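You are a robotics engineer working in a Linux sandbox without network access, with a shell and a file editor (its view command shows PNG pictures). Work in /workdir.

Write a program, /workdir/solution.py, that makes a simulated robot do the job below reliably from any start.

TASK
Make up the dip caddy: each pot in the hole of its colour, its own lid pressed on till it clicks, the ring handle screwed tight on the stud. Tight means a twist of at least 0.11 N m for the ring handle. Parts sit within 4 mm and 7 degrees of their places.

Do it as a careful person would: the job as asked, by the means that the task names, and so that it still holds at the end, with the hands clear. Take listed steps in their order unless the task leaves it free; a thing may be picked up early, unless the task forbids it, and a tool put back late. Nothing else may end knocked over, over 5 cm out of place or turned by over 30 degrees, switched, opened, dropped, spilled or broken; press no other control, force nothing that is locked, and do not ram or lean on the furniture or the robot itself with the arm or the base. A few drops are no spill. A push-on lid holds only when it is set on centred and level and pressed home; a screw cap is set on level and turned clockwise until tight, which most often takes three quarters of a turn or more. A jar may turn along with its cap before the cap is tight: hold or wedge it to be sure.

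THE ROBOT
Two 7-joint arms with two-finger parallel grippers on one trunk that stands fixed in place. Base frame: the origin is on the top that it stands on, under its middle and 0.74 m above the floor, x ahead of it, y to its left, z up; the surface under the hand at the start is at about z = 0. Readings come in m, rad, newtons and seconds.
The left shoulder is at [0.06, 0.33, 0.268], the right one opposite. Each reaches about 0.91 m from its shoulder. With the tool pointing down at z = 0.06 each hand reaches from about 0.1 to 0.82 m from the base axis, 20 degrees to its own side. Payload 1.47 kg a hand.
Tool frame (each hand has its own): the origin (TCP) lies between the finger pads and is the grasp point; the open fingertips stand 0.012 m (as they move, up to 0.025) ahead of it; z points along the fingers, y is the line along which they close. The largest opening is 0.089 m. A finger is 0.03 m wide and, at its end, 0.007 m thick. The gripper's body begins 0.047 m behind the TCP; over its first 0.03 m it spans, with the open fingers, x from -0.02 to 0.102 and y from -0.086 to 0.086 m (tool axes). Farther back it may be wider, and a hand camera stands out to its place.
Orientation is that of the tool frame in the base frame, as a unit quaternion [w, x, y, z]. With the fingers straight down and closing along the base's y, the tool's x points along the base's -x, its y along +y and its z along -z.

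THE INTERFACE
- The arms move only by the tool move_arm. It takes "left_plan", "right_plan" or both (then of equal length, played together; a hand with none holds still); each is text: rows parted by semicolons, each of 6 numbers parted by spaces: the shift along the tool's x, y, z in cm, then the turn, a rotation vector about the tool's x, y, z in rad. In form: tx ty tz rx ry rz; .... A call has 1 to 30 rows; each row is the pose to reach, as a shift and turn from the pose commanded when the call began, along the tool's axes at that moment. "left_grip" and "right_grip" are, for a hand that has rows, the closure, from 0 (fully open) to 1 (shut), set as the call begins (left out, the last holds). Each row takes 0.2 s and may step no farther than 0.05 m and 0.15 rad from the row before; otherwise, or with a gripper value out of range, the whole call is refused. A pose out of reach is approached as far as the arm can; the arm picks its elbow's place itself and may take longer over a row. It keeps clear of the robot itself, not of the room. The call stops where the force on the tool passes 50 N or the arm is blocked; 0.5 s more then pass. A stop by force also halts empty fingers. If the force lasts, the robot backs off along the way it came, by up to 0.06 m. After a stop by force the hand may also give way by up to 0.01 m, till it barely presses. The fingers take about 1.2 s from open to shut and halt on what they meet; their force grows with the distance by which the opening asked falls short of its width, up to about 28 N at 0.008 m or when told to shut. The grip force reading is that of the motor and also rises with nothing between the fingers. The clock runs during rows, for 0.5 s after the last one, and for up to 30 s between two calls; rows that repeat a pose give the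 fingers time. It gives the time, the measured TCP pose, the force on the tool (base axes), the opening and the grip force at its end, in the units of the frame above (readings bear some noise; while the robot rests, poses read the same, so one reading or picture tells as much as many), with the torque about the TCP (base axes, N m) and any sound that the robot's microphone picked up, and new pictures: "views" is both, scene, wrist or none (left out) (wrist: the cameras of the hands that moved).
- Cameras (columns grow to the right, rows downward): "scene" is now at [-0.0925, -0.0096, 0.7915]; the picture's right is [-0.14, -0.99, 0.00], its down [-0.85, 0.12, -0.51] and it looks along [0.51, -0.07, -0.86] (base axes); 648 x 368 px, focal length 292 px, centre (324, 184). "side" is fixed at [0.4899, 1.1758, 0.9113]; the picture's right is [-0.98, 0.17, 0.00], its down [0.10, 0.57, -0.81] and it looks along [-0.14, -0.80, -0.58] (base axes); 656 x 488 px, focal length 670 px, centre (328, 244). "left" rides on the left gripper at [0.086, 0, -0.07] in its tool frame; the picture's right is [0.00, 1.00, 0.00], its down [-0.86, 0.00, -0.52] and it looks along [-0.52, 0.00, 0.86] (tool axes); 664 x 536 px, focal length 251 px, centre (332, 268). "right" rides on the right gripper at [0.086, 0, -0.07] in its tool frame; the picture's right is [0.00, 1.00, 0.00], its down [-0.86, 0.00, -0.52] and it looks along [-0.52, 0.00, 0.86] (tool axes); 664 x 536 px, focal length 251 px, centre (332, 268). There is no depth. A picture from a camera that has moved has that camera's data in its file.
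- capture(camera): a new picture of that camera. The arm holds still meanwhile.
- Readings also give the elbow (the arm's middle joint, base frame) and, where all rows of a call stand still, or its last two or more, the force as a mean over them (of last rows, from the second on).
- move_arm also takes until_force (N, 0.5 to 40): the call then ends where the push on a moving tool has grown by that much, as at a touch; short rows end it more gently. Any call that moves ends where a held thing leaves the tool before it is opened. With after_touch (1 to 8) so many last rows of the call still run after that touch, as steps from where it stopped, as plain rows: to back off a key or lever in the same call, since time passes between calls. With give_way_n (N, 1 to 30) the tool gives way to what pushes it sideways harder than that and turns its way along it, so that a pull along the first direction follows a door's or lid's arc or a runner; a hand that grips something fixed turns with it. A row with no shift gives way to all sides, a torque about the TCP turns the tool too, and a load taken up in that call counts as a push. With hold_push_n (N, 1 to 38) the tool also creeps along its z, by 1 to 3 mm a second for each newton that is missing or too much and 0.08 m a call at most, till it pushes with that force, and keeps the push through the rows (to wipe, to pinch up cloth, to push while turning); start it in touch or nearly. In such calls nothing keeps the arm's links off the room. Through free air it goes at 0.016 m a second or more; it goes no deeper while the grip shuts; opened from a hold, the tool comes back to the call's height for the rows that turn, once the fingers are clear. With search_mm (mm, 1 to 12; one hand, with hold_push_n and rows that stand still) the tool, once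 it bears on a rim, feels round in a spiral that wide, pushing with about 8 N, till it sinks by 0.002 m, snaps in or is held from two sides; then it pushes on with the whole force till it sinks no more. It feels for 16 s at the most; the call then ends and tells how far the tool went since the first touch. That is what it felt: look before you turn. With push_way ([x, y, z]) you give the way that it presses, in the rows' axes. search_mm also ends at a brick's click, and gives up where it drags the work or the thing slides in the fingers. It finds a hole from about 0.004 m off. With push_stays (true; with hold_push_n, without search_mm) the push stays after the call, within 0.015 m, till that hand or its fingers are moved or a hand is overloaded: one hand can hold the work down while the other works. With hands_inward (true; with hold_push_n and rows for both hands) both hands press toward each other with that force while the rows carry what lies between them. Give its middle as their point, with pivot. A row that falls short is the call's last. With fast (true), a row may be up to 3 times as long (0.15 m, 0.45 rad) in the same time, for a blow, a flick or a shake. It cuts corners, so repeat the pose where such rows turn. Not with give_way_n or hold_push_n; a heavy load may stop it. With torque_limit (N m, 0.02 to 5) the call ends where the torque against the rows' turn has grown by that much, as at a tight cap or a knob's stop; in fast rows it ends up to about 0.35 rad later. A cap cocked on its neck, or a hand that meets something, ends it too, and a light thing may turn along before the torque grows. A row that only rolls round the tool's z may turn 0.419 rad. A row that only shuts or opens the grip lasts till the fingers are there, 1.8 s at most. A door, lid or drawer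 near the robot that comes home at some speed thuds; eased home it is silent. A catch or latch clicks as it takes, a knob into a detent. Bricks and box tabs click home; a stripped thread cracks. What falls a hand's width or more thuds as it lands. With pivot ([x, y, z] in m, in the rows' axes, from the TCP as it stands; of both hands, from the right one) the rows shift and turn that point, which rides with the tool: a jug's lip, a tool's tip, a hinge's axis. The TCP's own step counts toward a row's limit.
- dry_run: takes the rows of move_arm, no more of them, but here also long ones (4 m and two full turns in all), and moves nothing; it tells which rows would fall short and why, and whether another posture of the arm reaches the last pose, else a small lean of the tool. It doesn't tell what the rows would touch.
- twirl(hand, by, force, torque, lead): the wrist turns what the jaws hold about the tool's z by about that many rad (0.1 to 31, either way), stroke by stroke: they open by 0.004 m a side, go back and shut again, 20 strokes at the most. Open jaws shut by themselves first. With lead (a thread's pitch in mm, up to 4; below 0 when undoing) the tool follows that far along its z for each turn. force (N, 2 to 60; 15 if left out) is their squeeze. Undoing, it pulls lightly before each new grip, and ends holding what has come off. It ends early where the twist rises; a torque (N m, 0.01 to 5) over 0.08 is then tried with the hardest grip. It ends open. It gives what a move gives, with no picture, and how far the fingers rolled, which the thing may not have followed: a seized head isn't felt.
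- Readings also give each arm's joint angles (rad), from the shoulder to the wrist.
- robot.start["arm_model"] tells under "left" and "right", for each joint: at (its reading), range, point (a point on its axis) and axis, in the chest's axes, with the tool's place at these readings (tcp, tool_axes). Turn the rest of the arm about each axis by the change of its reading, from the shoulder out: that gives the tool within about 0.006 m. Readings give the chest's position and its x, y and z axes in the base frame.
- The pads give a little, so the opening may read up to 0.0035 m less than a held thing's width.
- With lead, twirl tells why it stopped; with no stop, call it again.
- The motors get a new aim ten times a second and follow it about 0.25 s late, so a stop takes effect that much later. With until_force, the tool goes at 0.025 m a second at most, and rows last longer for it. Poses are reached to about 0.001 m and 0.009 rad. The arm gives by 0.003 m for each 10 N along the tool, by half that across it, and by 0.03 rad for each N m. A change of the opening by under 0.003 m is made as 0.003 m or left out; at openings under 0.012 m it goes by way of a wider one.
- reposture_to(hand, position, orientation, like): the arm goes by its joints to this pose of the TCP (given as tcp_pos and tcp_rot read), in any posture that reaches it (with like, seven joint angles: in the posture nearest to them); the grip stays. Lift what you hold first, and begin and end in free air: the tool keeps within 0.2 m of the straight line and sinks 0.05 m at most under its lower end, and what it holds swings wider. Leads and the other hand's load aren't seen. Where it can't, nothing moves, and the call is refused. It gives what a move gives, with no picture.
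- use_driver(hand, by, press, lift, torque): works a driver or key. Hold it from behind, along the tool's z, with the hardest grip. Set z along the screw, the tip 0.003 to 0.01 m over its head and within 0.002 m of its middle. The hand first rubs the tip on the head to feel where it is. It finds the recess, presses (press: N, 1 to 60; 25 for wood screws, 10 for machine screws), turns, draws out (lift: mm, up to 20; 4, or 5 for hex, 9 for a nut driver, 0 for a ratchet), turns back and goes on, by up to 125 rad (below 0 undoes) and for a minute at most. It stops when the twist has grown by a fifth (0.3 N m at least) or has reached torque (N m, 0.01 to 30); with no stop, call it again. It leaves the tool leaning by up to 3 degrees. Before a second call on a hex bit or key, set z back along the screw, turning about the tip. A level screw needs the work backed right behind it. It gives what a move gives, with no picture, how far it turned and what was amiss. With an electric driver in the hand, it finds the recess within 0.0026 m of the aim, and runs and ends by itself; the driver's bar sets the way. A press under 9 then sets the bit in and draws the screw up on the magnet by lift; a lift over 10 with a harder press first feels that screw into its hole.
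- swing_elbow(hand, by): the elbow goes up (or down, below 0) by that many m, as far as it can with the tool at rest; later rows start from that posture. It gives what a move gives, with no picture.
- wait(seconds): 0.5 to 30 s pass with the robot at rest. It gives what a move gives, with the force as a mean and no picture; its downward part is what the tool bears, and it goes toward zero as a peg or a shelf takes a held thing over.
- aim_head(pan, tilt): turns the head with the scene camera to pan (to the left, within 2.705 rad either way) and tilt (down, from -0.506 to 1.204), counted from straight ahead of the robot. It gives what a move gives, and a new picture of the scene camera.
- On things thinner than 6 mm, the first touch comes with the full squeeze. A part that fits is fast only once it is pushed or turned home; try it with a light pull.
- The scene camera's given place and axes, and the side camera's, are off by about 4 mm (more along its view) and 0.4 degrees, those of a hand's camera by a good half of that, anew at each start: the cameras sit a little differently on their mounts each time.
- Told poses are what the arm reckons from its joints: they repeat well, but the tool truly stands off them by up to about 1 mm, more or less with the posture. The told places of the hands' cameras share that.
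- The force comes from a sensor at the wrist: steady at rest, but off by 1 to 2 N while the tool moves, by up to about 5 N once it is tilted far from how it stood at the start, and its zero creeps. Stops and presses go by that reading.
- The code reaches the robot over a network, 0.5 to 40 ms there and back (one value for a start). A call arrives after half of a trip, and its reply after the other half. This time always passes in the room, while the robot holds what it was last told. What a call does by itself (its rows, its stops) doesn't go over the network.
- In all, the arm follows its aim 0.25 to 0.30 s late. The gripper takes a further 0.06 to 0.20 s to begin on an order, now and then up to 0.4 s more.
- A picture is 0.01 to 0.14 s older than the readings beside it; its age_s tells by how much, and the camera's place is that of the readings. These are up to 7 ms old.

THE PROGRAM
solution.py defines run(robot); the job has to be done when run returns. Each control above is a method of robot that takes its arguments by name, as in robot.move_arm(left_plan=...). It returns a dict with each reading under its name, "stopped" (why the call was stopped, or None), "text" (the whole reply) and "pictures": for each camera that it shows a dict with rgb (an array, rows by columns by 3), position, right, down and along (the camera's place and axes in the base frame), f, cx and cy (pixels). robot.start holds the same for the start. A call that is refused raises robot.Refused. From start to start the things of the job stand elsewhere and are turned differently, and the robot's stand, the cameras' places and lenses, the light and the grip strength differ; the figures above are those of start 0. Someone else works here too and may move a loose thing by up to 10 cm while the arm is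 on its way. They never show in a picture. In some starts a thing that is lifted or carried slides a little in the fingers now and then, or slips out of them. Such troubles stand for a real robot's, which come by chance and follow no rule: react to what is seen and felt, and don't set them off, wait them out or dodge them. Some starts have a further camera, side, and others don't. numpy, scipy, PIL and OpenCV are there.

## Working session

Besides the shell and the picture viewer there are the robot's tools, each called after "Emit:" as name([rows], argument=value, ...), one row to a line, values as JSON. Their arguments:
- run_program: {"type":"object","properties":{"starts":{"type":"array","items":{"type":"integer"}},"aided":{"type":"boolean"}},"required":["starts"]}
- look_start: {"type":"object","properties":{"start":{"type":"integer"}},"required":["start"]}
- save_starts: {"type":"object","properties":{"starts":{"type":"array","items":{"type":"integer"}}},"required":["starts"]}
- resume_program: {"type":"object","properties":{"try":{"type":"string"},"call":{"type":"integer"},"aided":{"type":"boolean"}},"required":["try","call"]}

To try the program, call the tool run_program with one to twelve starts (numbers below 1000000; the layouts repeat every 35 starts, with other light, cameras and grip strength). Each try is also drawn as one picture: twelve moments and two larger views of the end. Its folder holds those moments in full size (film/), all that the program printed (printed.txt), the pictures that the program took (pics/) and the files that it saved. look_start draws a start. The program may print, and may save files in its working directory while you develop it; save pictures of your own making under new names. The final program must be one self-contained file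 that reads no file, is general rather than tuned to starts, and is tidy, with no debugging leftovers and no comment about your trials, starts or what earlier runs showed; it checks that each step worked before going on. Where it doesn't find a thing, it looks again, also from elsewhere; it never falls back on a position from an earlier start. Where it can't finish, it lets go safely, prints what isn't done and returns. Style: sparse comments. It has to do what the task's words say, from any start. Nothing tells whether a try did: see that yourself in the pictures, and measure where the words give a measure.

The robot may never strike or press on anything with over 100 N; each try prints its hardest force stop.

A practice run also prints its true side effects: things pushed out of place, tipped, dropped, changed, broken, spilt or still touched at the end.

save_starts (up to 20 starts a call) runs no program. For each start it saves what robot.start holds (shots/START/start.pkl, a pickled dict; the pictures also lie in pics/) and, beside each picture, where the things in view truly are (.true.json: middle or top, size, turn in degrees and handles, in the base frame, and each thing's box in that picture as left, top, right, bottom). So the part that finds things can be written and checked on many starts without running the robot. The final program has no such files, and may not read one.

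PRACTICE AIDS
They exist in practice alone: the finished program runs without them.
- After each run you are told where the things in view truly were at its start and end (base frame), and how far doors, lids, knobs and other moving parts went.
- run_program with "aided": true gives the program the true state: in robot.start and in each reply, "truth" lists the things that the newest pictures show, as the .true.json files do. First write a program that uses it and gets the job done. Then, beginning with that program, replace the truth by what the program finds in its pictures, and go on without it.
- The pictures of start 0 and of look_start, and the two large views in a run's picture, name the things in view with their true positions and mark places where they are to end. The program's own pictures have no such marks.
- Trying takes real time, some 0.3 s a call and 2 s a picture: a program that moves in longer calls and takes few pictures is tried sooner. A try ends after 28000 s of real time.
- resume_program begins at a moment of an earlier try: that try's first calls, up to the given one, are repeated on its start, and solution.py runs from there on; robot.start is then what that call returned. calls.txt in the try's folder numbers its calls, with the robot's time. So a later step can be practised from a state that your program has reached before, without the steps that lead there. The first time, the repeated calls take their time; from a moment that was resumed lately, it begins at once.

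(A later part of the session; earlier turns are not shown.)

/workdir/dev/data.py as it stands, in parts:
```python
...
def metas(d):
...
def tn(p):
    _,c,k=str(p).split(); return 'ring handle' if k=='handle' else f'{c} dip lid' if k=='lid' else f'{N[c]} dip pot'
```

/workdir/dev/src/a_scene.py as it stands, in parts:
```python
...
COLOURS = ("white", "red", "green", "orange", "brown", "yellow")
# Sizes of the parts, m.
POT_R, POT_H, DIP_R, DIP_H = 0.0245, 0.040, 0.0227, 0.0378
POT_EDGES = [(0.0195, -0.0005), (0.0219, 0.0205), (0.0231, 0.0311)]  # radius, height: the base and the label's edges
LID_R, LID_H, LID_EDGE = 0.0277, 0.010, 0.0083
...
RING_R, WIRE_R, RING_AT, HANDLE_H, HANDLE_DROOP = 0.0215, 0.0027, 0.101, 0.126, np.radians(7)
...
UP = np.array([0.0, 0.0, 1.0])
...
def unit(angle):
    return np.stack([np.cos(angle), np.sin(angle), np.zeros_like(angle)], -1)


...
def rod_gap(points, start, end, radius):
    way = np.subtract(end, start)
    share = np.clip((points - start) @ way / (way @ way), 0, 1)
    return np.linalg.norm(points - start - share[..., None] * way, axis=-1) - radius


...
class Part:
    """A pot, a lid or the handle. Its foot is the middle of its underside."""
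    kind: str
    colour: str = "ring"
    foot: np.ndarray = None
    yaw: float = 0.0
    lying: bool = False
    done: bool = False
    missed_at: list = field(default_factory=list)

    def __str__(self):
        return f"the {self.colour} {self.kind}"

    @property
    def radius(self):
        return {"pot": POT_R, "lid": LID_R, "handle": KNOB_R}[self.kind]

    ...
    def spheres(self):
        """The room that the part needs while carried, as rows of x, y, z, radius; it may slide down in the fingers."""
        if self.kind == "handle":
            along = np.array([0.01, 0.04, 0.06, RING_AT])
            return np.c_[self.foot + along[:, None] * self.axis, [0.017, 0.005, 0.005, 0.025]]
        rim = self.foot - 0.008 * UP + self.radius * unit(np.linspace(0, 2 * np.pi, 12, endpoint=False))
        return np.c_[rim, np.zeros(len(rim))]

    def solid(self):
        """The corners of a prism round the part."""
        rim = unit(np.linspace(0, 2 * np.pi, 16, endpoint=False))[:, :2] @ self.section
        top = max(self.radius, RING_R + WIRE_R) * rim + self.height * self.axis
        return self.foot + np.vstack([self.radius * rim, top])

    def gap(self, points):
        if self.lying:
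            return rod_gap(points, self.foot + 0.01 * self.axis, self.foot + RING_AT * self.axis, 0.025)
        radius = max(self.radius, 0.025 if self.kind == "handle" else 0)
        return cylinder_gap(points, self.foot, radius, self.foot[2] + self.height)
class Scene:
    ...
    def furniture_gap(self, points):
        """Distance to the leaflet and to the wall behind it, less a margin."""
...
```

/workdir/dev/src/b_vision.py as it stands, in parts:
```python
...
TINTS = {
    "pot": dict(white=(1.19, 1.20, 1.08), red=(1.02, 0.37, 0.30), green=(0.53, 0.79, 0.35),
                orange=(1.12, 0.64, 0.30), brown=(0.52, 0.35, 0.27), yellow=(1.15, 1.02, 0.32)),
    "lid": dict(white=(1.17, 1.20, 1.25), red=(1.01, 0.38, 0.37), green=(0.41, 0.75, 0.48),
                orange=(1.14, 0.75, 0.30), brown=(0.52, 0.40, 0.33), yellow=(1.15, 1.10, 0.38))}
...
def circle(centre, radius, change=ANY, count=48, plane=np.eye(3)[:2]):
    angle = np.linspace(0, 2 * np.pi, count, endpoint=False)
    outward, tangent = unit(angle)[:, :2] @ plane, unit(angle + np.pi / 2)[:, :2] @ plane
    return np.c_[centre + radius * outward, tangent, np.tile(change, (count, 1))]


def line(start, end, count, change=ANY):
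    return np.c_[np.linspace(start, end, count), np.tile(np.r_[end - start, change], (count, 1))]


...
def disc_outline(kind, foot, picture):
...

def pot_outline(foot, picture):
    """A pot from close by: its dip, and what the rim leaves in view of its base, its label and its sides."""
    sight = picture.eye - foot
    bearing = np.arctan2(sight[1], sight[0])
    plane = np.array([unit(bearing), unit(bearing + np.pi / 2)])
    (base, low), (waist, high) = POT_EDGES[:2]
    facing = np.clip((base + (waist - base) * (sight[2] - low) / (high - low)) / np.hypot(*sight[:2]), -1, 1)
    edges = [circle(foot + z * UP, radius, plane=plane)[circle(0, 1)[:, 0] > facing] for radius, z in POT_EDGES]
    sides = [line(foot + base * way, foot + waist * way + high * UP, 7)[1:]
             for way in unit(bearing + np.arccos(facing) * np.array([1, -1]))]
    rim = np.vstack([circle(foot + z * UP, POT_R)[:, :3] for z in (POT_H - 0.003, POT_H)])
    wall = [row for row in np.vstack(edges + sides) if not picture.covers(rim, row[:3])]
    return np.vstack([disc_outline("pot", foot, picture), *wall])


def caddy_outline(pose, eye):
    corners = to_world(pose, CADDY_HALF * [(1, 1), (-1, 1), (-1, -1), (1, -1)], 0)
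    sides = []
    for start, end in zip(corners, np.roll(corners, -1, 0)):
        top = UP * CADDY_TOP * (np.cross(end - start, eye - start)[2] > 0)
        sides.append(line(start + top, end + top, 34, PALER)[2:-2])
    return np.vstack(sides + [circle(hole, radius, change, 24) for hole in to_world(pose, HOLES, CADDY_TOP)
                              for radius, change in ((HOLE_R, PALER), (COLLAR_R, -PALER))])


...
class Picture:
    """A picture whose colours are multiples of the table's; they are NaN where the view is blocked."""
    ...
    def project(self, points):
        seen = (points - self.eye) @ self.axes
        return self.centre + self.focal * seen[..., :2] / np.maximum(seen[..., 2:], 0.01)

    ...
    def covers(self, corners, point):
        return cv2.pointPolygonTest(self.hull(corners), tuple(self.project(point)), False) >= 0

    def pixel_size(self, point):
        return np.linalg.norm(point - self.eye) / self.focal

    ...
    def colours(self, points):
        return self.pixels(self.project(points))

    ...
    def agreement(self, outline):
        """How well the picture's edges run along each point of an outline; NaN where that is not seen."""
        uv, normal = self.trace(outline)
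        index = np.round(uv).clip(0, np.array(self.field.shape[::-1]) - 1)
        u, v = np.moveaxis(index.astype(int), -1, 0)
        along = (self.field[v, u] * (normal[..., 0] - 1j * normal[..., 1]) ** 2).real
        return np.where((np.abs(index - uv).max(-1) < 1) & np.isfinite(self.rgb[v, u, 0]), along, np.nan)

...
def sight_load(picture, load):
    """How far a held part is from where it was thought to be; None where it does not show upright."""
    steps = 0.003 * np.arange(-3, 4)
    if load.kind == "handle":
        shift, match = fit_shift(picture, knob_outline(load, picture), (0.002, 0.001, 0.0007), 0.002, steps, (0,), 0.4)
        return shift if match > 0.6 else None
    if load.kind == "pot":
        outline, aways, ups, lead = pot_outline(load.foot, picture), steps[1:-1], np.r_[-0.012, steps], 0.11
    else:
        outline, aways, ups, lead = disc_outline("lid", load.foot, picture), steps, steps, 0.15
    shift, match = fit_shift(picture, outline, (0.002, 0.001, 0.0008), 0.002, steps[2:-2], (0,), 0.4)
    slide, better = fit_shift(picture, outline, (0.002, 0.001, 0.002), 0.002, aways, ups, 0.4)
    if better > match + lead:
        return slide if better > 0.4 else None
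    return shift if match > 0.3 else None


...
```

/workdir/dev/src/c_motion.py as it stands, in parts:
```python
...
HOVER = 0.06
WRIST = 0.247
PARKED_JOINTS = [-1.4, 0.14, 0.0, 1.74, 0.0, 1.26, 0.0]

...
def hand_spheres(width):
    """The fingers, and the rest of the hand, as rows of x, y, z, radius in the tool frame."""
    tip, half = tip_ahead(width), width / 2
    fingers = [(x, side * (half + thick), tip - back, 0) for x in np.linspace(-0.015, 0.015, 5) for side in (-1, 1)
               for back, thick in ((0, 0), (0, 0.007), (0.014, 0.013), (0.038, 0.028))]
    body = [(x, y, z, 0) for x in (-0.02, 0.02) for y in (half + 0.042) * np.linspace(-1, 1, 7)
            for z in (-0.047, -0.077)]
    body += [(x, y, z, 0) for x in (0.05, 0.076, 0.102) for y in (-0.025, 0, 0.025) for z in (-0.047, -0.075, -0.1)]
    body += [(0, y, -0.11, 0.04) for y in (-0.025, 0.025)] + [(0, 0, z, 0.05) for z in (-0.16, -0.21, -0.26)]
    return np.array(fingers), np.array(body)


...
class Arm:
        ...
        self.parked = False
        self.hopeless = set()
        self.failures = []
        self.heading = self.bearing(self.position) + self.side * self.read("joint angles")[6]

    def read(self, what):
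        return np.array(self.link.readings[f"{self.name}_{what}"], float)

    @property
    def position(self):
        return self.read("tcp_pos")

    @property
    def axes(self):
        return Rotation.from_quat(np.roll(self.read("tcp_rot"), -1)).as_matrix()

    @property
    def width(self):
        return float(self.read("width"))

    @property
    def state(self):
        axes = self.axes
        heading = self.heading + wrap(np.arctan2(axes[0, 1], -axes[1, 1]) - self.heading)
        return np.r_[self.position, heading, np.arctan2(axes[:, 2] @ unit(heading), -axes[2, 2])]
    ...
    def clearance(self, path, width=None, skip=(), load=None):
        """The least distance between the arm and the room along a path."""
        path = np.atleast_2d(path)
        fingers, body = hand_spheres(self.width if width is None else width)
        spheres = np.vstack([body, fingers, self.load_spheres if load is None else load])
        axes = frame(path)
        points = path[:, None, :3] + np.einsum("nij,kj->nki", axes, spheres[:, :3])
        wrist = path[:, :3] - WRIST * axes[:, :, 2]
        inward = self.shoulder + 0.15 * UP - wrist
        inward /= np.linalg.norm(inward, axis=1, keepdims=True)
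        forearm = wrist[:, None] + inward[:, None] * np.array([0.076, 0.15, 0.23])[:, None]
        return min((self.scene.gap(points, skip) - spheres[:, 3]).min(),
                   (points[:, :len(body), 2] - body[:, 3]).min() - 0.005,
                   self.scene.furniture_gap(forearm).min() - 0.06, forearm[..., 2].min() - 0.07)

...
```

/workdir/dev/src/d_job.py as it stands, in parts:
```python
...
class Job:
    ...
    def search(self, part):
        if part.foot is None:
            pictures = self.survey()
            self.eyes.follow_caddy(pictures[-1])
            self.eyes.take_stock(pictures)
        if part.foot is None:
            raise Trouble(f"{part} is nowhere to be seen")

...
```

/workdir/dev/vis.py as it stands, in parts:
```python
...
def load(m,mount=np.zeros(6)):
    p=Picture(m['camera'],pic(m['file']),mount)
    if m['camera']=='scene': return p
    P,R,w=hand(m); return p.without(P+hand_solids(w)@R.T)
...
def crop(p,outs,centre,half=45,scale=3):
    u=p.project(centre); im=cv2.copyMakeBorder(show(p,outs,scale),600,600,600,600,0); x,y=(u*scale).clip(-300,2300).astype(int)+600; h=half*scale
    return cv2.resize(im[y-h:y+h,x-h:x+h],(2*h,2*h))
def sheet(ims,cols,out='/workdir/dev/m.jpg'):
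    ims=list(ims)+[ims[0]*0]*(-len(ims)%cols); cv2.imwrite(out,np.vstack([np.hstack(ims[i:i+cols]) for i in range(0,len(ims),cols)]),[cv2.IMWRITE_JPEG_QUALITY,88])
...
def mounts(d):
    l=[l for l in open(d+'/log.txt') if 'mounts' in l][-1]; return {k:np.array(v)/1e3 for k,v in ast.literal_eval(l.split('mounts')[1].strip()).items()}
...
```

```bash
cd /workdir; grep -v "find\|load\|^      " runs/043_start140/log.txt | cut -c1-220 | head -30; echo; grep -v "find\|load\|^      " runs/043_start147/log.txt | cut -c1-220| head -30; python3 - <<'E'
import re,numpy as np
for l in open('runs/043_start147/moves.txt'):
    e=eval(re.search(r'elbow (\[.*?\])',l).group(1)); t=eval(re.search(r'tcp (\[.*?\])',l).group(1))
    if e[0]>0.25 or t[0]>0.48: print(l[:200].strip())
E
```

```text
STOCK 81 pics 15 caddy [ 0.2896 -0.0497 -0.0007] leaflet [ 0.593 -0.021 -0.053] missing []
111 took the white pot left r 0.43 twist -5 pitch -24 w 0.048 dry 20 real 145
131 took the red pot left r 0.27 twist 2 pitch -24 w 0.0477 dry 24 real 165
152 took the green pot left r 0.37 twist -44 pitch -24 w 0.0477 dry 28 real 184
   BLOCKED 164 the left hand did not get there: it fell short goal r 0.42 b -11 z 0.03 tw 70 p 59
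TROUBLE the orange pot is not where it was
185 took the brown pot left r 0.32 twist 6 pitch -24 w 0.0477 dry 35 real 219
   !! 191.2 move_arm None stopped in row 18 (left hand): the force on the tool passed its limit at 50 N (the readings are from after the stop); the commanded pose is now the measured one
   BLOCKED 195 the left hand did not get there: stopped in row 18 (left hand): the force on the tool passed its limit at 50 N (the readings are from after the stop); the commanded pose is now the measured one goal r 0.26
215 took the yellow pot left r 0.50 twist -49 pitch -24 w 0.0477 dry 40 real 248
TIPPED 241.4
the white pot {'name': 'garlic dip pot', 'centre': [0.402, 0.373, 0.022], 'size': [0.049, 0.049, 0.04], 'yaw': 177.0, 'tilt': 82, 'foot_top_z': [-0.015, 0.059]}
the red pot {'name': 'hot dip pot', 'centre': [0.32, 0.251, 0.022], 'size': [0.049, 0.049, 0.04], 'yaw': 8.0, 'tilt': 83, 'foot_top_z': [-0.015, 0.058]}
the green pot {'name': 'herb dip pot', 'centre': [0.503, 0.312, 0.022], 'size': [0.049, 0.049, 0.04], 'yaw': -8.0, 'tilt': 83, 'foot_top_z': [-0.01, 0.053]}
the orange pot {'name': 'almond dip pot', 'centre': [0.402, 0.177, 0.022], 'size': [0.049, 0.049, 0.04], 'yaw': -132.0, 'tilt': 83, 'foot_top_z': [-0.01, 0.053]}
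the brown pot {'name': 'gravy dip pot', 'centre': [0.217, 0.129, 0.022], 'size': [0.049, 0.049, 0.04], 'yaw': -77.0, 'tilt': 82, 'foot_top_z': [-0.014, 0.058]}
the yellow pot {'name': 'mustard dip pot', 'centre': [0.361, 0.145, 0.022], 'size': [0.049, 0.049, 0.04], 'yaw': 132.0, 'tilt': 82, 'foot_top_z': [-0.014, 0.058]}

STOCK 84 pics 15 caddy [ 0.1763  0.0086 -0.1422] leaflet [0.599 0.054 0.048] missing []
114 took the white pot left r 0.37 twist 6 pitch -24 w 0.0468 dry 20 real 138
136 took the red pot left r 0.12 twist -1 pitch -24 w 0.0468 dry 24 real 159
157 took the green pot left r 0.14 twist 6 pitch -24 w 0.0472 dry 28 real 180
179 took the orange pot left r 0.23 twist -1 pitch -24 w 0.0468 dry 32 real 202
   !! 180.8 move_arm None stopped in row 4 (left hand): the held thing left the tool; the commanded pose is now the measured one
   LOST the orange pot [0.355 0.4   0.099] 0.0444
TROUBLE the orange pot slipped out of the fingers
192 took the brown pot left r 0.36 twist -7 pitch -24 w 0.0468 dry 35 real 214
213 took the yellow pot left r 0.37 twist 57 pitch -24 w 0.0476 dry 39 real 236
TIPPED 234.8
the white pot {'name': 'garlic dip pot', 'centre': [0.5, 0.423, 0.022], 'size': [0.049, 0.049, 0.04], 'yaw': 137.0, 'tilt': 83, 'foot_top_z': [-0.01, 0.053]}
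the red pot {'name': 'hot dip pot', 'centre': [0.285, 0.189, 0.022], 'size': [0.049, 0.049, 0.04], 'yaw': 177.0, 'tilt': 83, 'foot_top_z': [-0.01, 0.053]}
the green pot {'name': 'herb dip pot', 'centre': [0.279, 0.51, 0.022], 'size': [0.049, 0.049, 0.04], 'yaw': -141.0, 'tilt': 82, 'foot_top_z': [-0.009, 0.053]}
the orange pot {'name': 'almond dip pot', 'centre': [0.296, 0.358, 0.02], 'size': [0.049, 0.049, 0.04], 'yaw': -3.0, 'tilt': 0, 'foot_top_z': [0.0, 0.04]}
the brown pot {'name': 'gravy dip pot', 'centre': [0.381, 0.154, 0.022], 'size': [0.049, 0.049, 0.04], 'yaw': 123.0, 'tilt': 82, 'foot_top_z': [-0.014, 0.058]}
the yellow pot {'name': 'mustard dip pot', 'centre': [0.405, 0.366, 0.022], 'size': [0.049, 0.049, 0.04], 'yaw': -130.0, 'tilt': 82, 'foot_top_z': [-0.009, 0.053]}
   !! 319.8 move_arm None stopped in row 13 (left hand): the arm was blocked (forearm on something outside); the commanded pose is now the measured one
   BLOCKED 324 the left hand did not get there: stopped in row 13 (left hand): the arm was blocked (forearm on something outside); the commanded pose is now the measured one goal r 0.45 b 12 z 0.09 tw -11 p -29
53.0 right rows 11 tcp [0.2157, -0.0008, 0.1509] q [2.512, -0.888, -1.243, 2.463, -0.888, 1.23, -1.012] elbow [0.2641, -0.4178, 0.4662] F [-0.5, 0.0, 0.2] w 0.0888
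115.7 left rows 5 tcp [0.5188, 0.4273, 0.0991] q [2.093, -0.796, -2.073, 1.721, -0.569, 1.48, 0.464] elbow [0.213, 0.5039, 0.4549] F [-0.4, -0.3, -0.6] w 0.0468
310.3 left rows 16 tcp [0.5001, 0.4227, 0.0872] q [-0.475, 0.159, 0.267, 2.299, -0.065, 0.691, 1.203] elbow [0.1519, 0.3619, 0.549] F [-0.1, 0.6, -0.3] w 0.0796
315.3 left rows 18 tcp [0.4947, 0.427, 0.0926] q [-1.002, 0.482, 0.244, 2.34, -1.724, -0.717, 0.468] elbow [0.1681, 0.4761, 0.504] F [0.3, 0.5, -0.6] w 0.0796
319.8 left rows 13 tcp [0.4833, 0.4255, 0.0953] q [0.059, 1.082, -0.539, 1.056, -2.829, -1.576, 2.752] elbow [0.341, 0.3401, 0.366] F [0.2, 0.0, 0.1] w 0.0796 stopped in row 13 (left hand): the arm wa
323.8 left rows 13 tcp [0.4944, 0.4278, 0.0927] q [-0.714, 0.469, -0.056, 2.349, -1.635, -0.843, 0.436] elbow [0.1941, 0.4498, 0.5059] F [0.1, 0.7, -0.4] w 0.0796
326.9 left rows 13 tcp [0.4999, 0.4221, 0.0933] q [0.606, 0.951, -0.929, 1.506, -2.894, -1.082, 1.653] elbow [0.2949, 0.218, 0.4119] F [-0.1, 0.7, -0.6] w 0.0796
342.0 left rows 27 tcp [0.3003, 0.4792, 0.0906] q [0.62, 1.075, -1.681, 2.478, -1.995, -1.3, 2.681] elbow [0.2982, 0.224, 0.4121] F [0.5, 0.5, -0.2] w 0.0796
343.3 left rows 4 tcp [0.2793, 0.5101, 0.0881] q [0.541, 1.126, -1.714, 2.513, -1.957, -1.29, 2.878] elbow [0.3112, 0.2398, 0.401] F [0.2, 0.4, 0.0] w 0.0796
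351.1 left rows 14 tcp [0.2791, 0.5114, 0.093] q [-0.033, 0.714, -0.867, 1.957, -2.724, -1.244, 2.623] elbow [0.276, 0.3768, 0.4669] F [0.1, 0.2, 0.0] w 0.0796
366.3 left rows 16 tcp [0.3856, 0.1618, 0.0931] q [0.508, 0.791, -0.672, 2.012, -2.019, -1.454, 0.22] elbow [0.2829, 0.2429, 0.4451] F [-0.1, -0.2, 0.0] w 0.0796
374.2 left rows 12 tcp [0.4052, 0.3654, 0.09] q [0.972, 1.272, -1.656, 2.269, -1.857, -1.442, 3.063] elbow [0.26, 0.1291, 0.3591] F [-0.3, 0.1, -0.1] w 0.0796
```

View /workdir/runs/043_start147/film.png

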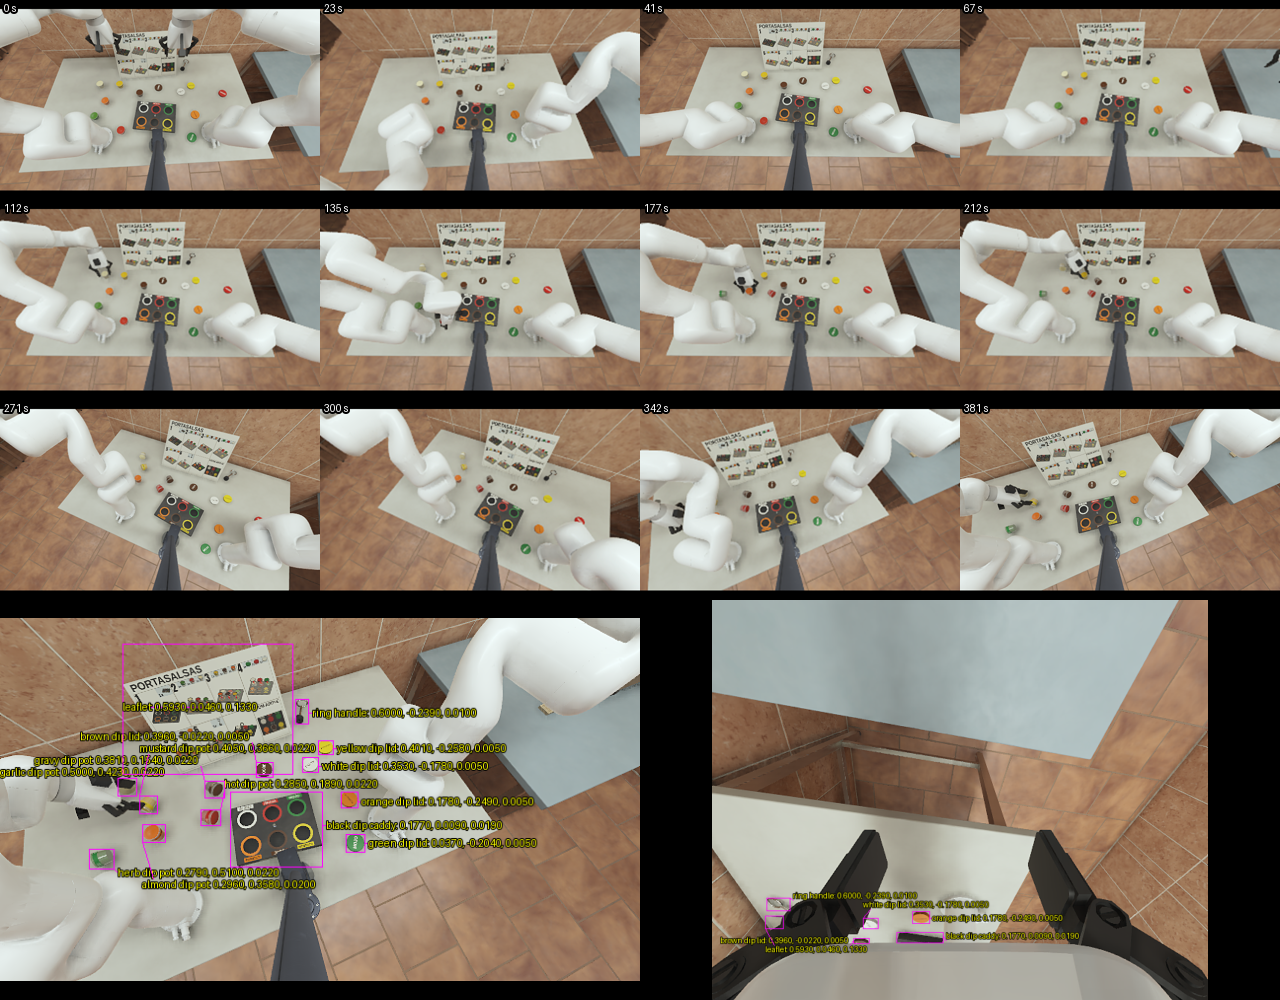

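```bash
cd /workdir; awk '$1>=150 && $1<=200' runs/043_start140/moves.txt | cut -c1-215; grep "BLOCKED 195" runs/043_start140/log.txt | cut -c200-300; grep "find\|load" runs/043_start140/log.txt | cut -c1-140; python3 - <<'E'
import pickle,glob,numpy as np
np.set_printoptions(suppress=True,precision=4)
f=sorted(glob.glob('/workdir/shots/*/start.pkl'))[0]
s=pickle.load(open(f,'rb')); m=s['arm_model']['left']
print(m.keys())
for j in m['joints']: print(j)
print(m['tcp'])
E
```

```text
150.7 left rows 1 tcp [0.4152, 0.2302, 0.0488] q [2.545, -0.456, -2.108, 2.267, -0.684, 1.14, -0.134] elbow [0.2119, 0.3791, 0.519] F [0.3, -0.1, 0.7] w 0.0477 
151.8 left rows 3 tcp [0.4155, 0.2297, 0.1093] q [2.382, -0.291, -1.925, 2.248, -0.518, 1.229, -0.271] elbow [0.168, 0.364, 0.5431] F [0.4, 0.4, -0.6] w 0.0477 
155.3 left rows 14 tcp [0.4974, 0.29, 0.099] q [2.445, -0.571, -2.246, 1.88, -0.368, 1.342, 0.375] elbow [0.2291, 0.418, 0.497] F [0.6, 0.0, -0.4] w 0.0477 
159.1 left rows 16 tcp [0.4799, 0.2449, 0.0381] q [2.829, -0.66, -2.173, 2.327, -1.552, 1.497, 2.751] elbow [0.2659, 0.351, 0.481] F [-0.4, 0.2, 23.7] w 0.0477 
159.8 left rows 1 tcp [0.4799, 0.2449, 0.038] q [2.808, -0.686, -2.145, 2.327, -1.569, 1.527, 2.756] elbow [0.2712, 0.3559, 0.4771] F [3.2, -0.1, 46.0] w 0.0477 
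163.5 left rows 16 tcp [0.4858, 0.2918, 0.0858] q [2.185, -0.93, -1.817, 1.915, -0.806, 1.529, 0.744] elbow [0.2417, 0.4989, 0.4332] F [0.2, 0.3, -0.5] w 0.0477 
168.3 left rows 21 tcp [0.5063, 0.3384, 0.03] q [1.592, -1.728, -1.754, 1.913, -0.747, 1.292, -1.536] elbow [0.118, 0.6169, 0.2129] F [0.3, 0.0, -0.9] w 0.0477 
169.6 left rows 1 tcp [0.5065, 0.3391, 0.0296] q [1.592, -1.723, -1.754, 1.915, -0.752, 1.29, -1.532] elbow [0.1181, 0.6171, 0.2139] F [0.2, 0.2, -0.5] w 0.0797 
170.5 left rows 2 tcp [0.5066, 0.3395, 0.1095] q [1.574, -1.641, -1.62, 1.958, -0.654, 1.337, -1.447] elbow [0.1129, 0.622, 0.245] F [0.2, -0.2, -0.2] w 0.0797 
172.2 left rows 1 tcp [0.5066, 0.3396, 0.1093] q [1.574, -1.644, -1.62, 1.957, -0.653, 1.339, -1.449] elbow [0.1131, 0.6219, 0.2441] F [0.5, -0.1, -0.4] w 0.0627 
175.3 left rows 13 tcp [0.4186, 0.156, 0.1095] q [2.529, -0.691, -1.801, 2.061, -0.757, 1.478, 0.072] elbow [0.2499, 0.401, 0.4862] F [0.5, 0.2, -0.3] w 0.0624 
177.9 left rows 5 tcp [0.3187, 0.1393, 0.1084] q [2.269, -0.588, -1.578, 2.332, -0.49, 1.306, 0.541] elbow [0.205, 0.421, 0.5122] F [0.5, 0.5, 0.2] w 0.0624 
183.0 left rows 19 tcp [0.3212, 0.1386, 0.0488] q [2.442, -0.642, -1.82, 2.36, -0.593, 1.159, 0.576] elbow [0.235, 0.4111, 0.4949] F [0.5, 0.2, 0.1] w 0.0624 
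184.1 left rows 1 tcp [0.3213, 0.1386, 0.049] q [2.442, -0.642, -1.819, 2.36, -0.593, 1.159, 0.576] elbow [0.235, 0.4111, 0.4949] F [0.5, 0.2, 0.7] w 0.0477 
185.3 left rows 3 tcp [0.3212, 0.14, 0.1093] q [2.269, -0.588, -1.583, 2.325, -0.49, 1.309, 0.532] elbow [0.2049, 0.421, 0.5111] F [0.6, 0.5, -0.5] w 0.0477 
186.9 left rows 4 tcp [0.2392, 0.1295, 0.0988] q [2.265, -0.613, -1.391, 2.512, -0.541, 1.293, 0.475] elbow [0.2018, 0.4201, 0.5132] F [0.3, 0.1, -0.5] w 0.0477 
191.2 left rows 18 tcp [0.2638, 0.1694, 0.0406] q [1.422, -1.51, -1.915, 2.724, -0.927, 1.063, -1.433] elbow [0.0651, 0.628, 0.268] F [0.4, 0.0, -1.2] w 0.0477 stopped in row 18 (left hand): the force on the tool pa
195.1 left rows 17 tcp [0.2403, 0.1308, 0.0995] q [2.232, -0.555, -1.372, 2.517, -0.494, 1.267, 0.428] elbow [0.1899, 0.4129, 0.522] F [0.6, 0.2, -0.3] w 0.0477 
199.1 left rows 17 tcp [0.1914, 0.1222, 0.0297] q [1.834, 0.154, -0.082, 2.84, -1.155, 1.065, 2.981] elbow [0.0389, 0.2359, 0.5502] F [0.0, -0.2, 0.4] w 0.0477 
sured one goal r 0.26 b -38 z 0.03 tw -85 p 59
   find the white pot True [ 0.493   0.3639 -0.    ] moved [-0.1 -0.2 -0. ] err [-0.  -0.1 -0. ] tilt 0
   find the red pot True [ 0.245   0.1311 -0.    ] moved [-0.4  0.2 -0. ] err [-1.   0.1 -0. ] tilt 0
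   find the green pot True [ 0.4158  0.2291 -0.    ] moved [ 0.5 -0.2 -0. ] err [-0.2  0.1 -0. ] tilt 0
   find the orange pot True [ 0.4057  0.166  -0.    ] moved [-12.9  11.2  -0. ] err [-0.3  0.  -0. ] tilt 0
   find the brown pot True [ 0.3219  0.1387 -0.    ] moved [ 1.1 -0.2 -0. ] err [-0.1  0.7 -0. ] tilt 0
   find the yellow pot True [ 0.4357 -0.0017 -0.    ] moved [ 0.3  0.3 -0. ] err [-0.3  0.3 -0. ] tilt 0
dict_keys(['at', 'range', 'point', 'axis', 'slides', 'tcp', 'tool_axes'])Traceback (most recent call last):
  File "<stdin>", line 6, in <module>
KeyError: 'joints'
```

```bash
cd /workdir; cat > /tmp/h1.py <<'E'
exec(open('/workdir/dev/vis.py').read())
ims=[]
for f in sorted(glob.glob('shots/*/start.pkl'))[:60]:
    s=pickle.load(open(f,'rb'))
    if 'side' not in s['pictures']: continue
    p=Picture('side',s['pictures']['side'],np.zeros(6))
    for c in ('left',):
        P=np.array(s[c+'_tcp_pos']); R=Rot.from_quat(np.roll(s[c+'_tcp_rot'],-1)).as_matrix()
        u=p.project(P+R@[0,0,-.12])
        if not(60<u[0]<600 and 70<u[1]<400): continue
        fi,b=hand_spheres(.089)
        outs=[np.c_[P+b[b[:,3]==0,:3]@R.T,np.zeros(((b[:,3]==0).sum(),6))]]
        for x in b[b[:,3]>0]: outs.append(circle(P+R@x[:3],x[3],plane=p.axes.T[:2],count=24))
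        ims.append(cv2.resize(crop(p,outs,P+R@[0,0,-.12],120,3),(600,600)))
print(len(ims)); sheet(ims[:4],2)
E
python3 /tmp/h1.py
```

```text
26
```

View /workdir/dev/m.jpg

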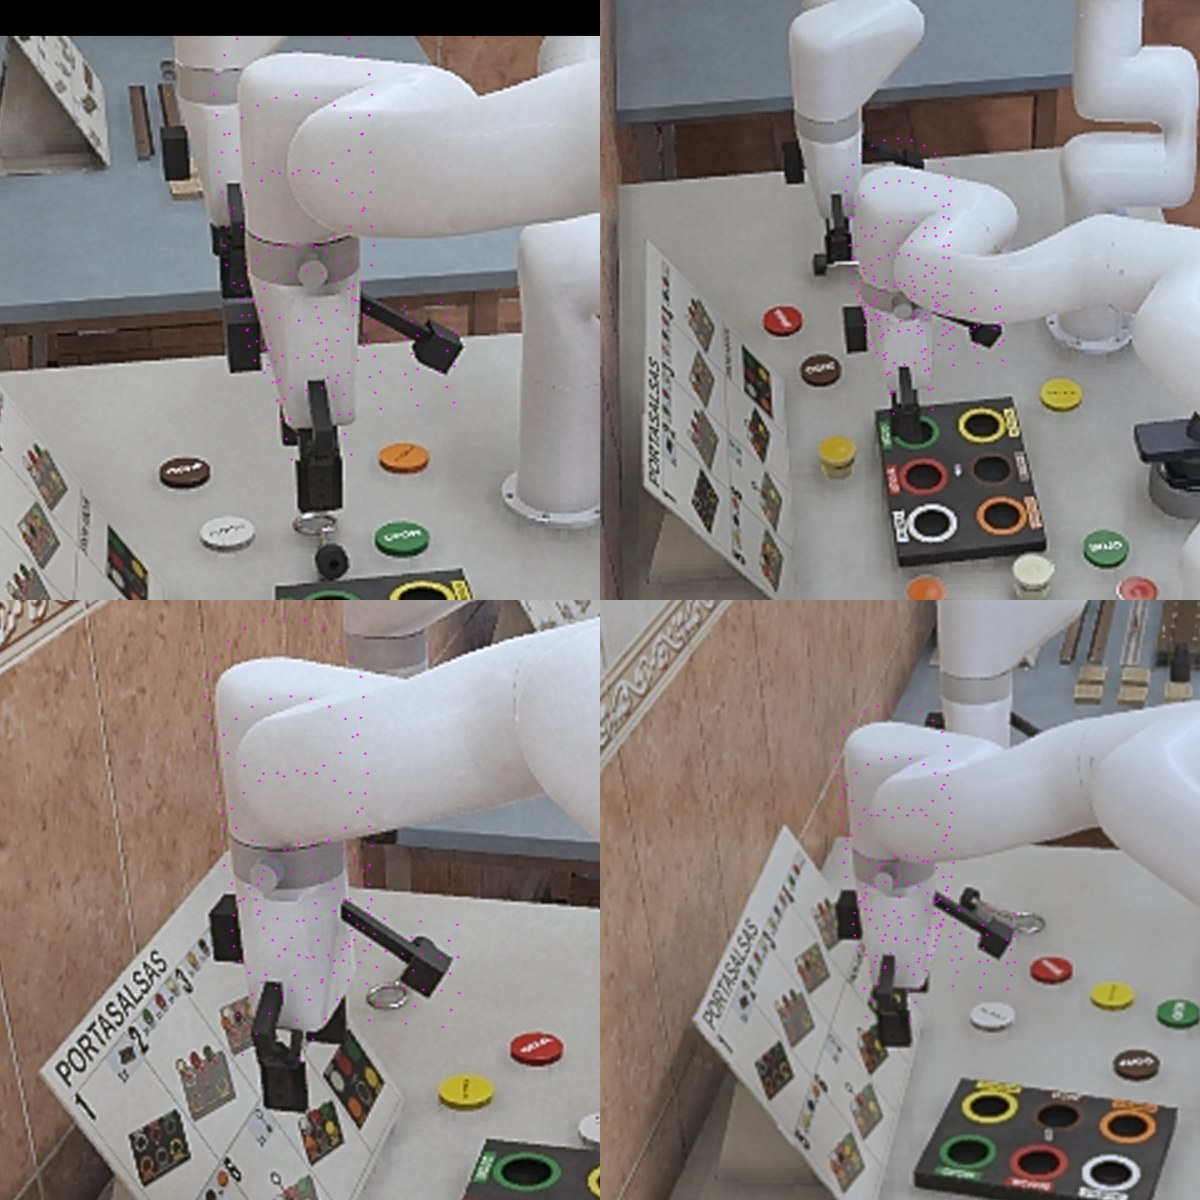

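```bash
cd /workdir; cat > /tmp/h1.py <<'E'
exec(open('/workdir/dev/vis.py').read())
ims=[]
for f in sorted(glob.glob('shots/*/start.pkl'))[:60]:
    s=pickle.load(open(f,'rb'))
    if 'side' not in s['pictures']: continue
    p=Picture('side',s['pictures']['side'],np.zeros(6))
    for c in ('left','right'):
        P=np.array(s[c+'_tcp_pos']); R=Rot.from_quat(np.roll(s[c+'_tcp_rot'],-1)).as_matrix()
        u=p.project(P+R@[0,0,-.12])
        if not(60<u[0]<600 and 50<u[1]<400): continue
        if (c=='left')!=(p.eye[1]>0): continue
        C=np.array(list(itertools.product((-.03,-.056),(-.02,.02),(-.09,-.13))))
        outs=[line(P+R@a,P+R@b,14) for a in C for b in C if (a!=b).sum()==1]
        outs+=[line(P+R@[0,0,0],P+R@[0,0,-.25],26)]
        ims.append(cv2.resize(crop(p,outs,P+R@[-.02,0,-.11],50,4),(400,400)))
print(len(ims)); sheet(ims[:9],3)
E
python3 /tmp/h1.py
```

```text
27
```

View /workdir/dev/m.jpg

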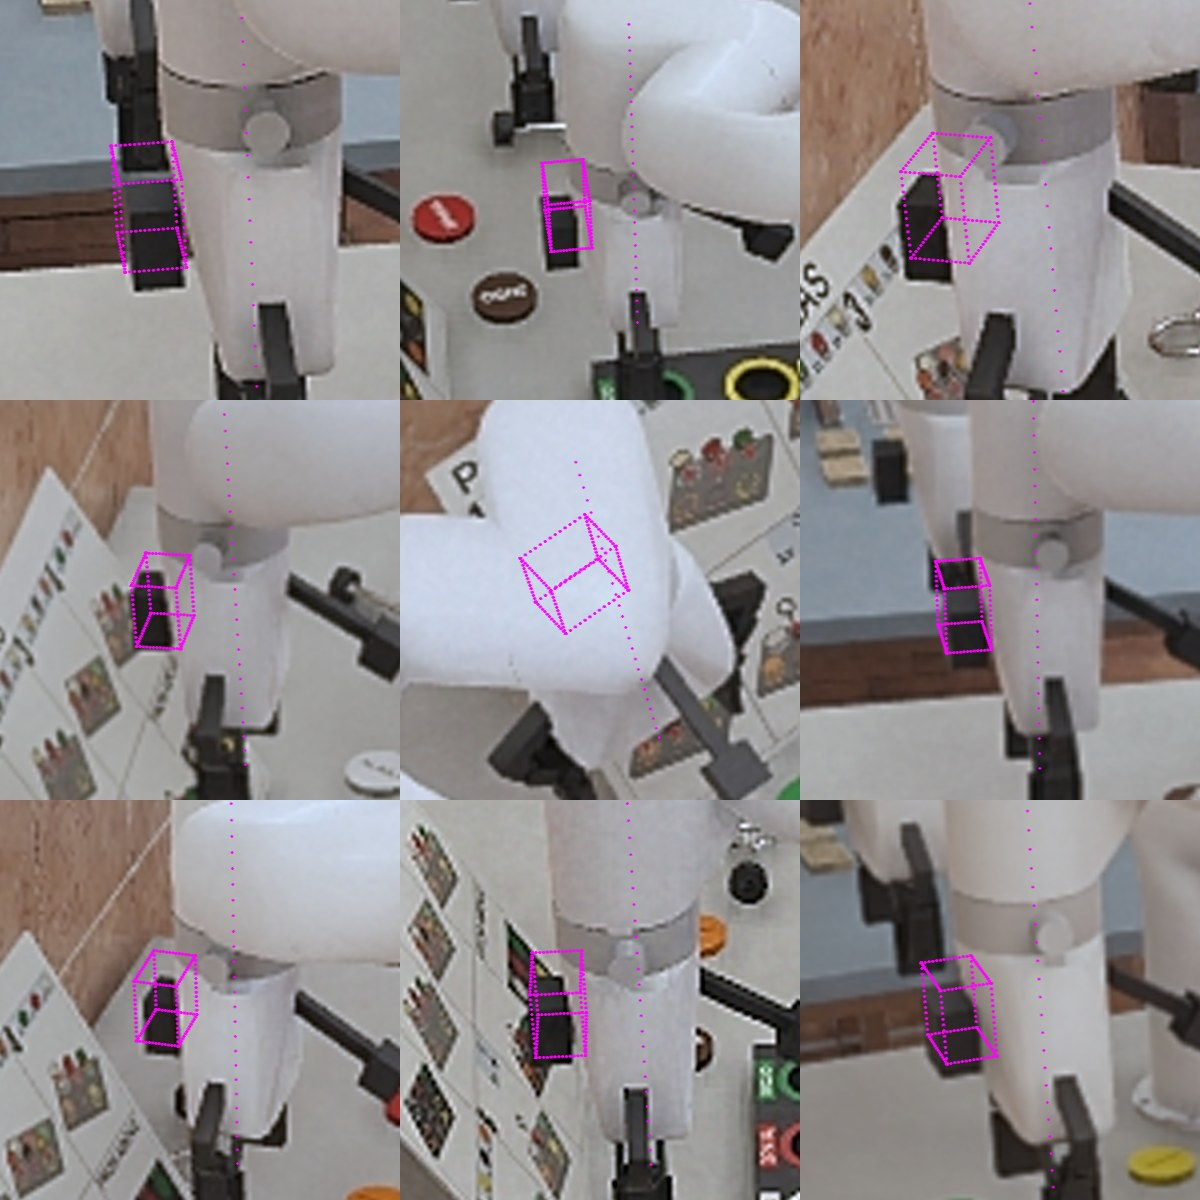

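```bash
cd /workdir; python3 - <<'E'
p='dev/src/c_motion.py'; s=open(p).read()
old='''    body += [(0, y, -0.11, 0.04) for'''
new='''    body += [(-0.057, y, z, 0) for y in (-0.022, 0, 0.022) for z in (-0.079, -0.118)]
    body += [(0, y, -0.11, 0.04) for'''
assert old in s; s=s.replace(old,new)
old='''        return min((self.scene.gap(points, skip) - spheres[:, 3]).min(),
                   (points[:, :len(body), 2] - body[:, 3]).min() - 0.005,
'''
new='''        folded = self.read("joint angles")[5] < 0
        return min((self.scene.gap(points, skip) - spheres[:, 3]).min(),
                   (points[:, :len(body), 2] - body[:, 3]).min() - 0.005,
                   self.scene.furniture_gap(wrist).min() - 0.05 - folded * WRIST_OFFSET,
'''
assert old in s; s=s.replace(old,new)
s=s.replace("WRIST = 0.247\n","WRIST, WRIST_OFFSET = 0.247, 0.076\n")
s=s.replace("np.array([0.076, 0.15, 0.23])","np.array([WRIST_OFFSET, 0.15, 0.23])")
open(p,'w').write(s)

p='dev/src/a_scene.py'; s=open(p).read()
s=s.replace("POT_R, POT_H, DIP_R, DIP_H = 0.0245, 0.040, 0.0227, 0.0378\n","POT_R, POT_H, POT_TAPER, DIP_R, DIP_H = 0.0245, 0.040, np.radians(7.3), 0.0227, 0.0378\n")
s=s.replace("    lying: bool = False\n","    lying: bool = False\n    upset: bool = False\n")
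old='''    @property
    def axis(self):
        if not self.lying:
            return UP
        return unit(self.yaw) * np.cos(HANDLE_DROOP) - UP * np.sin(HANDLE_DROOP)
'''
new='''    @property
    def rise(self):
        """The angle of the axis above the level."""
        return np.pi / 2 if not self.lying else POT_TAPER if self.kind == "pot" else -HANDLE_DROOP

    @property
    def axis(self):
        return unit(self.yaw) * np.cos(self.rise) + UP * np.sin(self.rise)
'''
assert old in s; s=s.replace(old,new)
old='''        rim = self.foot - 0.008 * UP + self.radius * unit(np.linspace(0, 2 * np.pi, 12, endpoint=False))
        return np.c_[rim, np.zeros(len(rim))]

    def solid(self):
        """The corners of a prism round the part."""
        rim = unit(np.linspace(0, 2 * np.pi, 16, endpoint=False))[:, :2] @ self.section
        top = max(self.radius, RING_R + WIRE_R) * rim + self.height * self.axis
        return self.foot + np.vstack([self.radius * rim, top])

    def gap(self, points):
        if self.lying:
            return rod_gap(points, self.foot + 0.01 * self.axis, self.foot + RING_AT * self.axis, 0.025)
'''
new='''        rim = self.solid()[:16] - 0.008 * self.axis
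        return np.c_[rim, np.zeros(len(rim))]

    def solid(self):
        """The corners of a prism round the part."""
        rim = unit(np.linspace(0, 2 * np.pi, 16, endpoint=False))[:, :2] @ self.section
        top = max(self.radius, RING_R + WIRE_R) * rim + self.height * self.axis
        return self.foot + np.vstack([self.radius * rim, top])

    def gap(self, points):
        if self.lying:
            end = RING_AT if self.kind == "handle" else POT_H
            return rod_gap(points, self.foot + 0.01 * self.axis, self.foot + end * self.axis, 0.025)
'''
assert old in s; s=s.replace(old,new)
open(p,'w').write(s)

p='dev/src/b_vision.py'; s=open(p).read()
old=s[s.index("def pot_outline(foot, picture):"):s.index("def caddy_outline")]
new='''def wall_outline(pot, eye):
    """The edges that go round a pot, where its wall faces the eye, and its two sides."""
    foot, axis = pot.foot, pot.axis
    above = (eye - foot) @ axis
    sight = eye - foot - above * axis
    plane = np.array([sight, np.cross(axis, sight)]) / np.linalg.norm(sight)
    (base, low), (waist, high) = POT_EDGES[:2]
    facing = np.clip((base + (waist - base) * (above - low) / (high - low)) / np.linalg.norm(sight), -1, 1)
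    shown = circle(0, 1)[:, 0] > facing
    edges = [circle(foot + z * axis, radius, plane=plane)[shown | (above < z < 0)] for radius, z in POT_EDGES]
    sides = [line(foot + base * way, foot + waist * way + high * axis, 7)[1:]
             for way in unit(np.arccos(facing) * np.array([1, -1]))[:, :2] @ plane]
    dip = [circle(foot + DIP_H * axis, DIP_R, plane=plane)[shown | (above > POT_H)]] if pot.lying else []
    return np.vstack(edges + sides + dip)


def pot_outline(pot, picture):
    """An upright pot from close by: its dip, and what the rim leaves in view of its wall."""
    rim = np.vstack([circle(pot.foot + z * UP, POT_R)[:, :3] for z in (POT_H - 0.003, POT_H)])
    wall = [row for row in wall_outline(pot, picture.eye) if not picture.covers(rim, row[:3])]
    return np.vstack([disc_outline("pot", pot.foot, picture), *wall])


'''
s=s.replace(old,new)
s=s.replace("pot_outline(load.foot, picture)","pot_outline(load, picture)")
open(p,'w').write(s)
E
cat > /tmp/ly.py <<'E'
exec(open('/workdir/dev/vis.py').read())
def lying_pot(middle, yaw):
    pot = Part("pot", yaw=yaw, lying=True)
    pot.foot = np.r_[middle[:2], 0.0218] - POT_H / 2 * pot.axis
    return pot
def data():
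    for d in sorted(glob.glob('runs/043_*')):
        t0=float([l for l in open(d+'/log.txt') if l.startswith('TIPPED')][0].split()[1]); mo=mounts(d); M=[m for m in metas(d) if m['readings']['clock']>t0]
        yield d,M,mo
if __name__=='__main__':
  T={}; ims=[]
  for d,M,mo in data():
    P=[load(m,mo[m['camera']]) for m in M[:18]]
    for col in COLOURS:
        t=M[17]['truth'][tn(f'the {col} pot')]
        if t['tilt']<45: continue
        c=np.array(t['centre']); sc=[]
        for yaw in np.radians(range(0,360,4)):
            sc.append(sum(np.nansum(p.agreement(wall_outline(lying_pot(c,yaw),p.eye))) for p in P if (c-p.eye)@p.axes[:,2]>.1))
        yaw=np.radians(4*np.argmax(sc)); T[d,col]=(c,yaw)
        p=min((p for p in P if np.isfinite(p.colours(circle(c,.03)[:,:3])).all()),key=lambda p:p.pixel_size(c))
        ims.append(cv2.resize(crop(p,[wall_outline(lying_pot(c,yaw),p.eye)],c,24,4),(192,192)))
  pickle.dump(T,open('/tmp/lyT.pkl','wb')); print(len(ims)); sheet(ims,7)
E
python3 /tmp/ly.py
```

```text
32
```

View /workdir/dev/m.jpg

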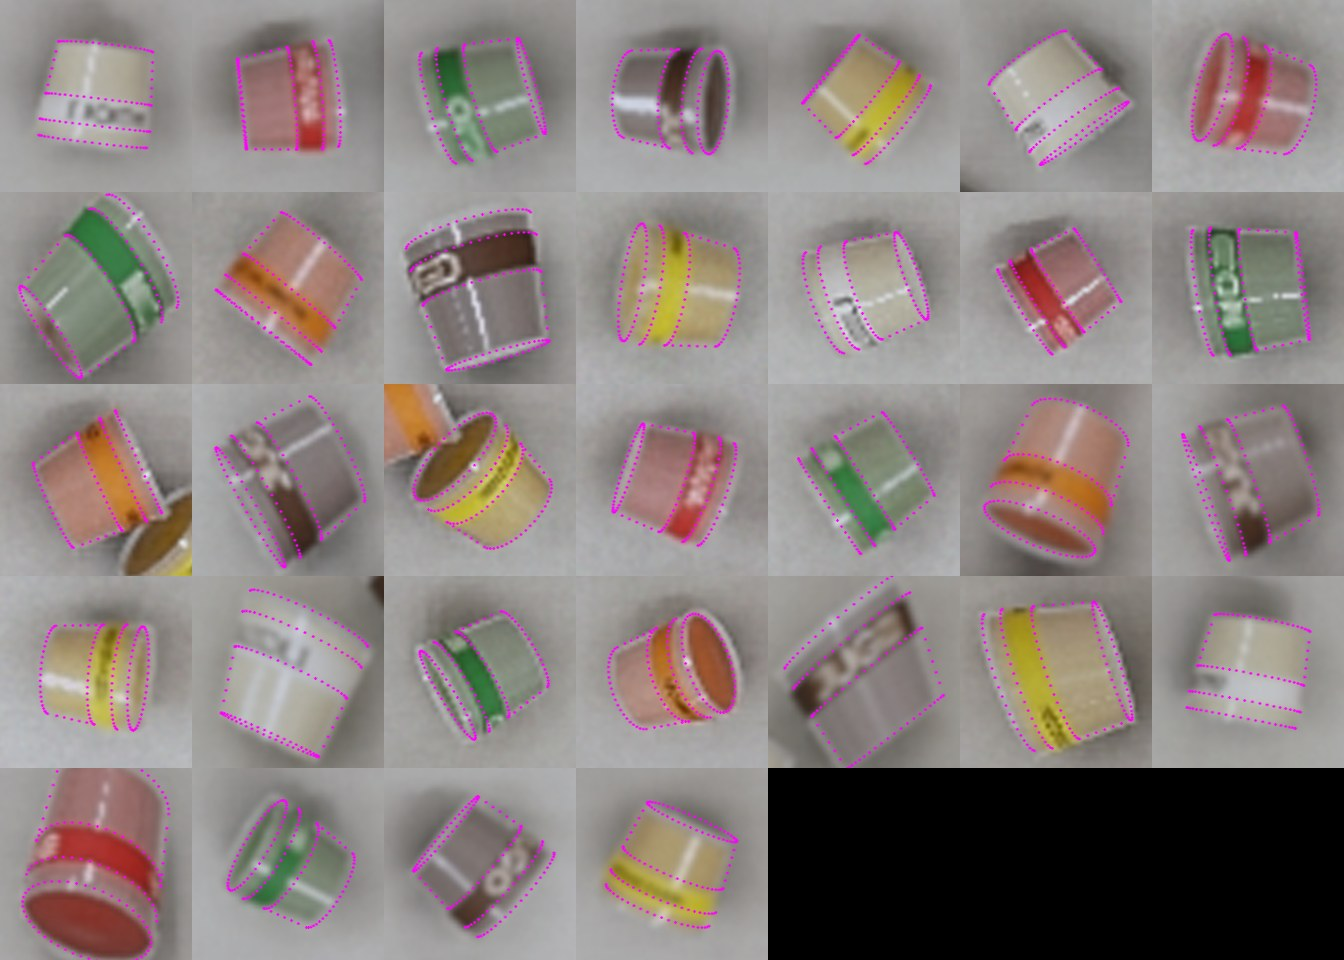

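```bash
cd /workdir; cat > /tmp/ly2.py <<'E'
exec(open('/tmp/ly.py').read().split("if __name__")[0])
T=pickle.load(open('/tmp/lyT.pkl','rb'))
def band(pot, eye, z, r):
    sight=eye-pot.foot; sight-= (sight@pot.axis)*pot.axis
    plane=np.array([sight,np.cross(pot.axis,sight)])/np.linalg.norm(sight)
    return (pot.foot+np.array(z)[:,None,None]*pot.axis+r*unit(np.linspace(-1,1,15))[:,:2]@plane).reshape(-1,3)
W={c:[] for c in COLOURS}; L={c:[] for c in COLOURS}
for d,M,mo in data():
    for m in M:
        p=load(m,mo[m['camera']])
        for col in COLOURS:
            if (d,col) not in T: continue
            c,yaw=T[d,col]; pot=lying_pot(c,yaw)
            if np.linalg.norm(np.array(m['truth'][tn(f'the {col} pot')]['centre'])-c)>.002: continue
            if not np.isfinite(p.colours(circle(c,.03)[:,:3])).all() or (c-p.eye)@p.axes[:,2]<.05: continue
            if abs((p.eye-c)@pot.axis)/np.linalg.norm(p.eye-c)>.7: continue
            W[col].append(np.median(p.colours(band(pot,p.eye,[.005,.01,.015],.021)),0)); L[col].append(np.median(p.colours(band(pot,p.eye,[.024,.028],.0225)),0))
for c in COLOURS:
    w=np.array(W[c]); l=np.array(L[c]); print(c,len(w),'wall',np.median(w,0).round(2),w.std(0).round(2),(w/w.mean(1,keepdims=True)).std(0).round(3),'label',np.median(l,0).round(2),l.std(0).round(2), TINTS['pot'][c])
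E
python3 /tmp/ly2.py
```

```text
white 65 wall [1.01 0.99 0.9 ] [0.04 0.05 0.05] [0.013 0.004 0.013] label [0.97 0.96 0.95] [0.09 0.09 0.11] (1.19, 1.2, 1.08)
red 73 wall [nan nan nan] [nan nan nan] [nan nan nan] label [nan nan nan] [nan nan nan] (1.02, 0.37, 0.3)
green 85 wall [0.71 0.77 0.67] [0.06 0.05 0.07] [0.013 0.019 0.02 ] label [0.42 0.72 0.48] [0.15 0.09 0.14] (0.53, 0.79, 0.35)
orange 54 wall [nan nan nan] [nan nan nan] [nan nan nan] label [nan nan nan] [nan nan nan] (1.12, 0.64, 0.3)
brown 91 wall [nan nan nan] [nan nan nan] [nan nan nan] label [nan nan nan] [nan nan nan] (0.52, 0.35, 0.27)
yellow 83 wall [0.98 0.88 0.67] [0.04 0.05 0.05] [0.022 0.012 0.029] label [1.   0.92 0.31] [0.07 0.08 0.07] (1.15, 1.02, 0.32)
```

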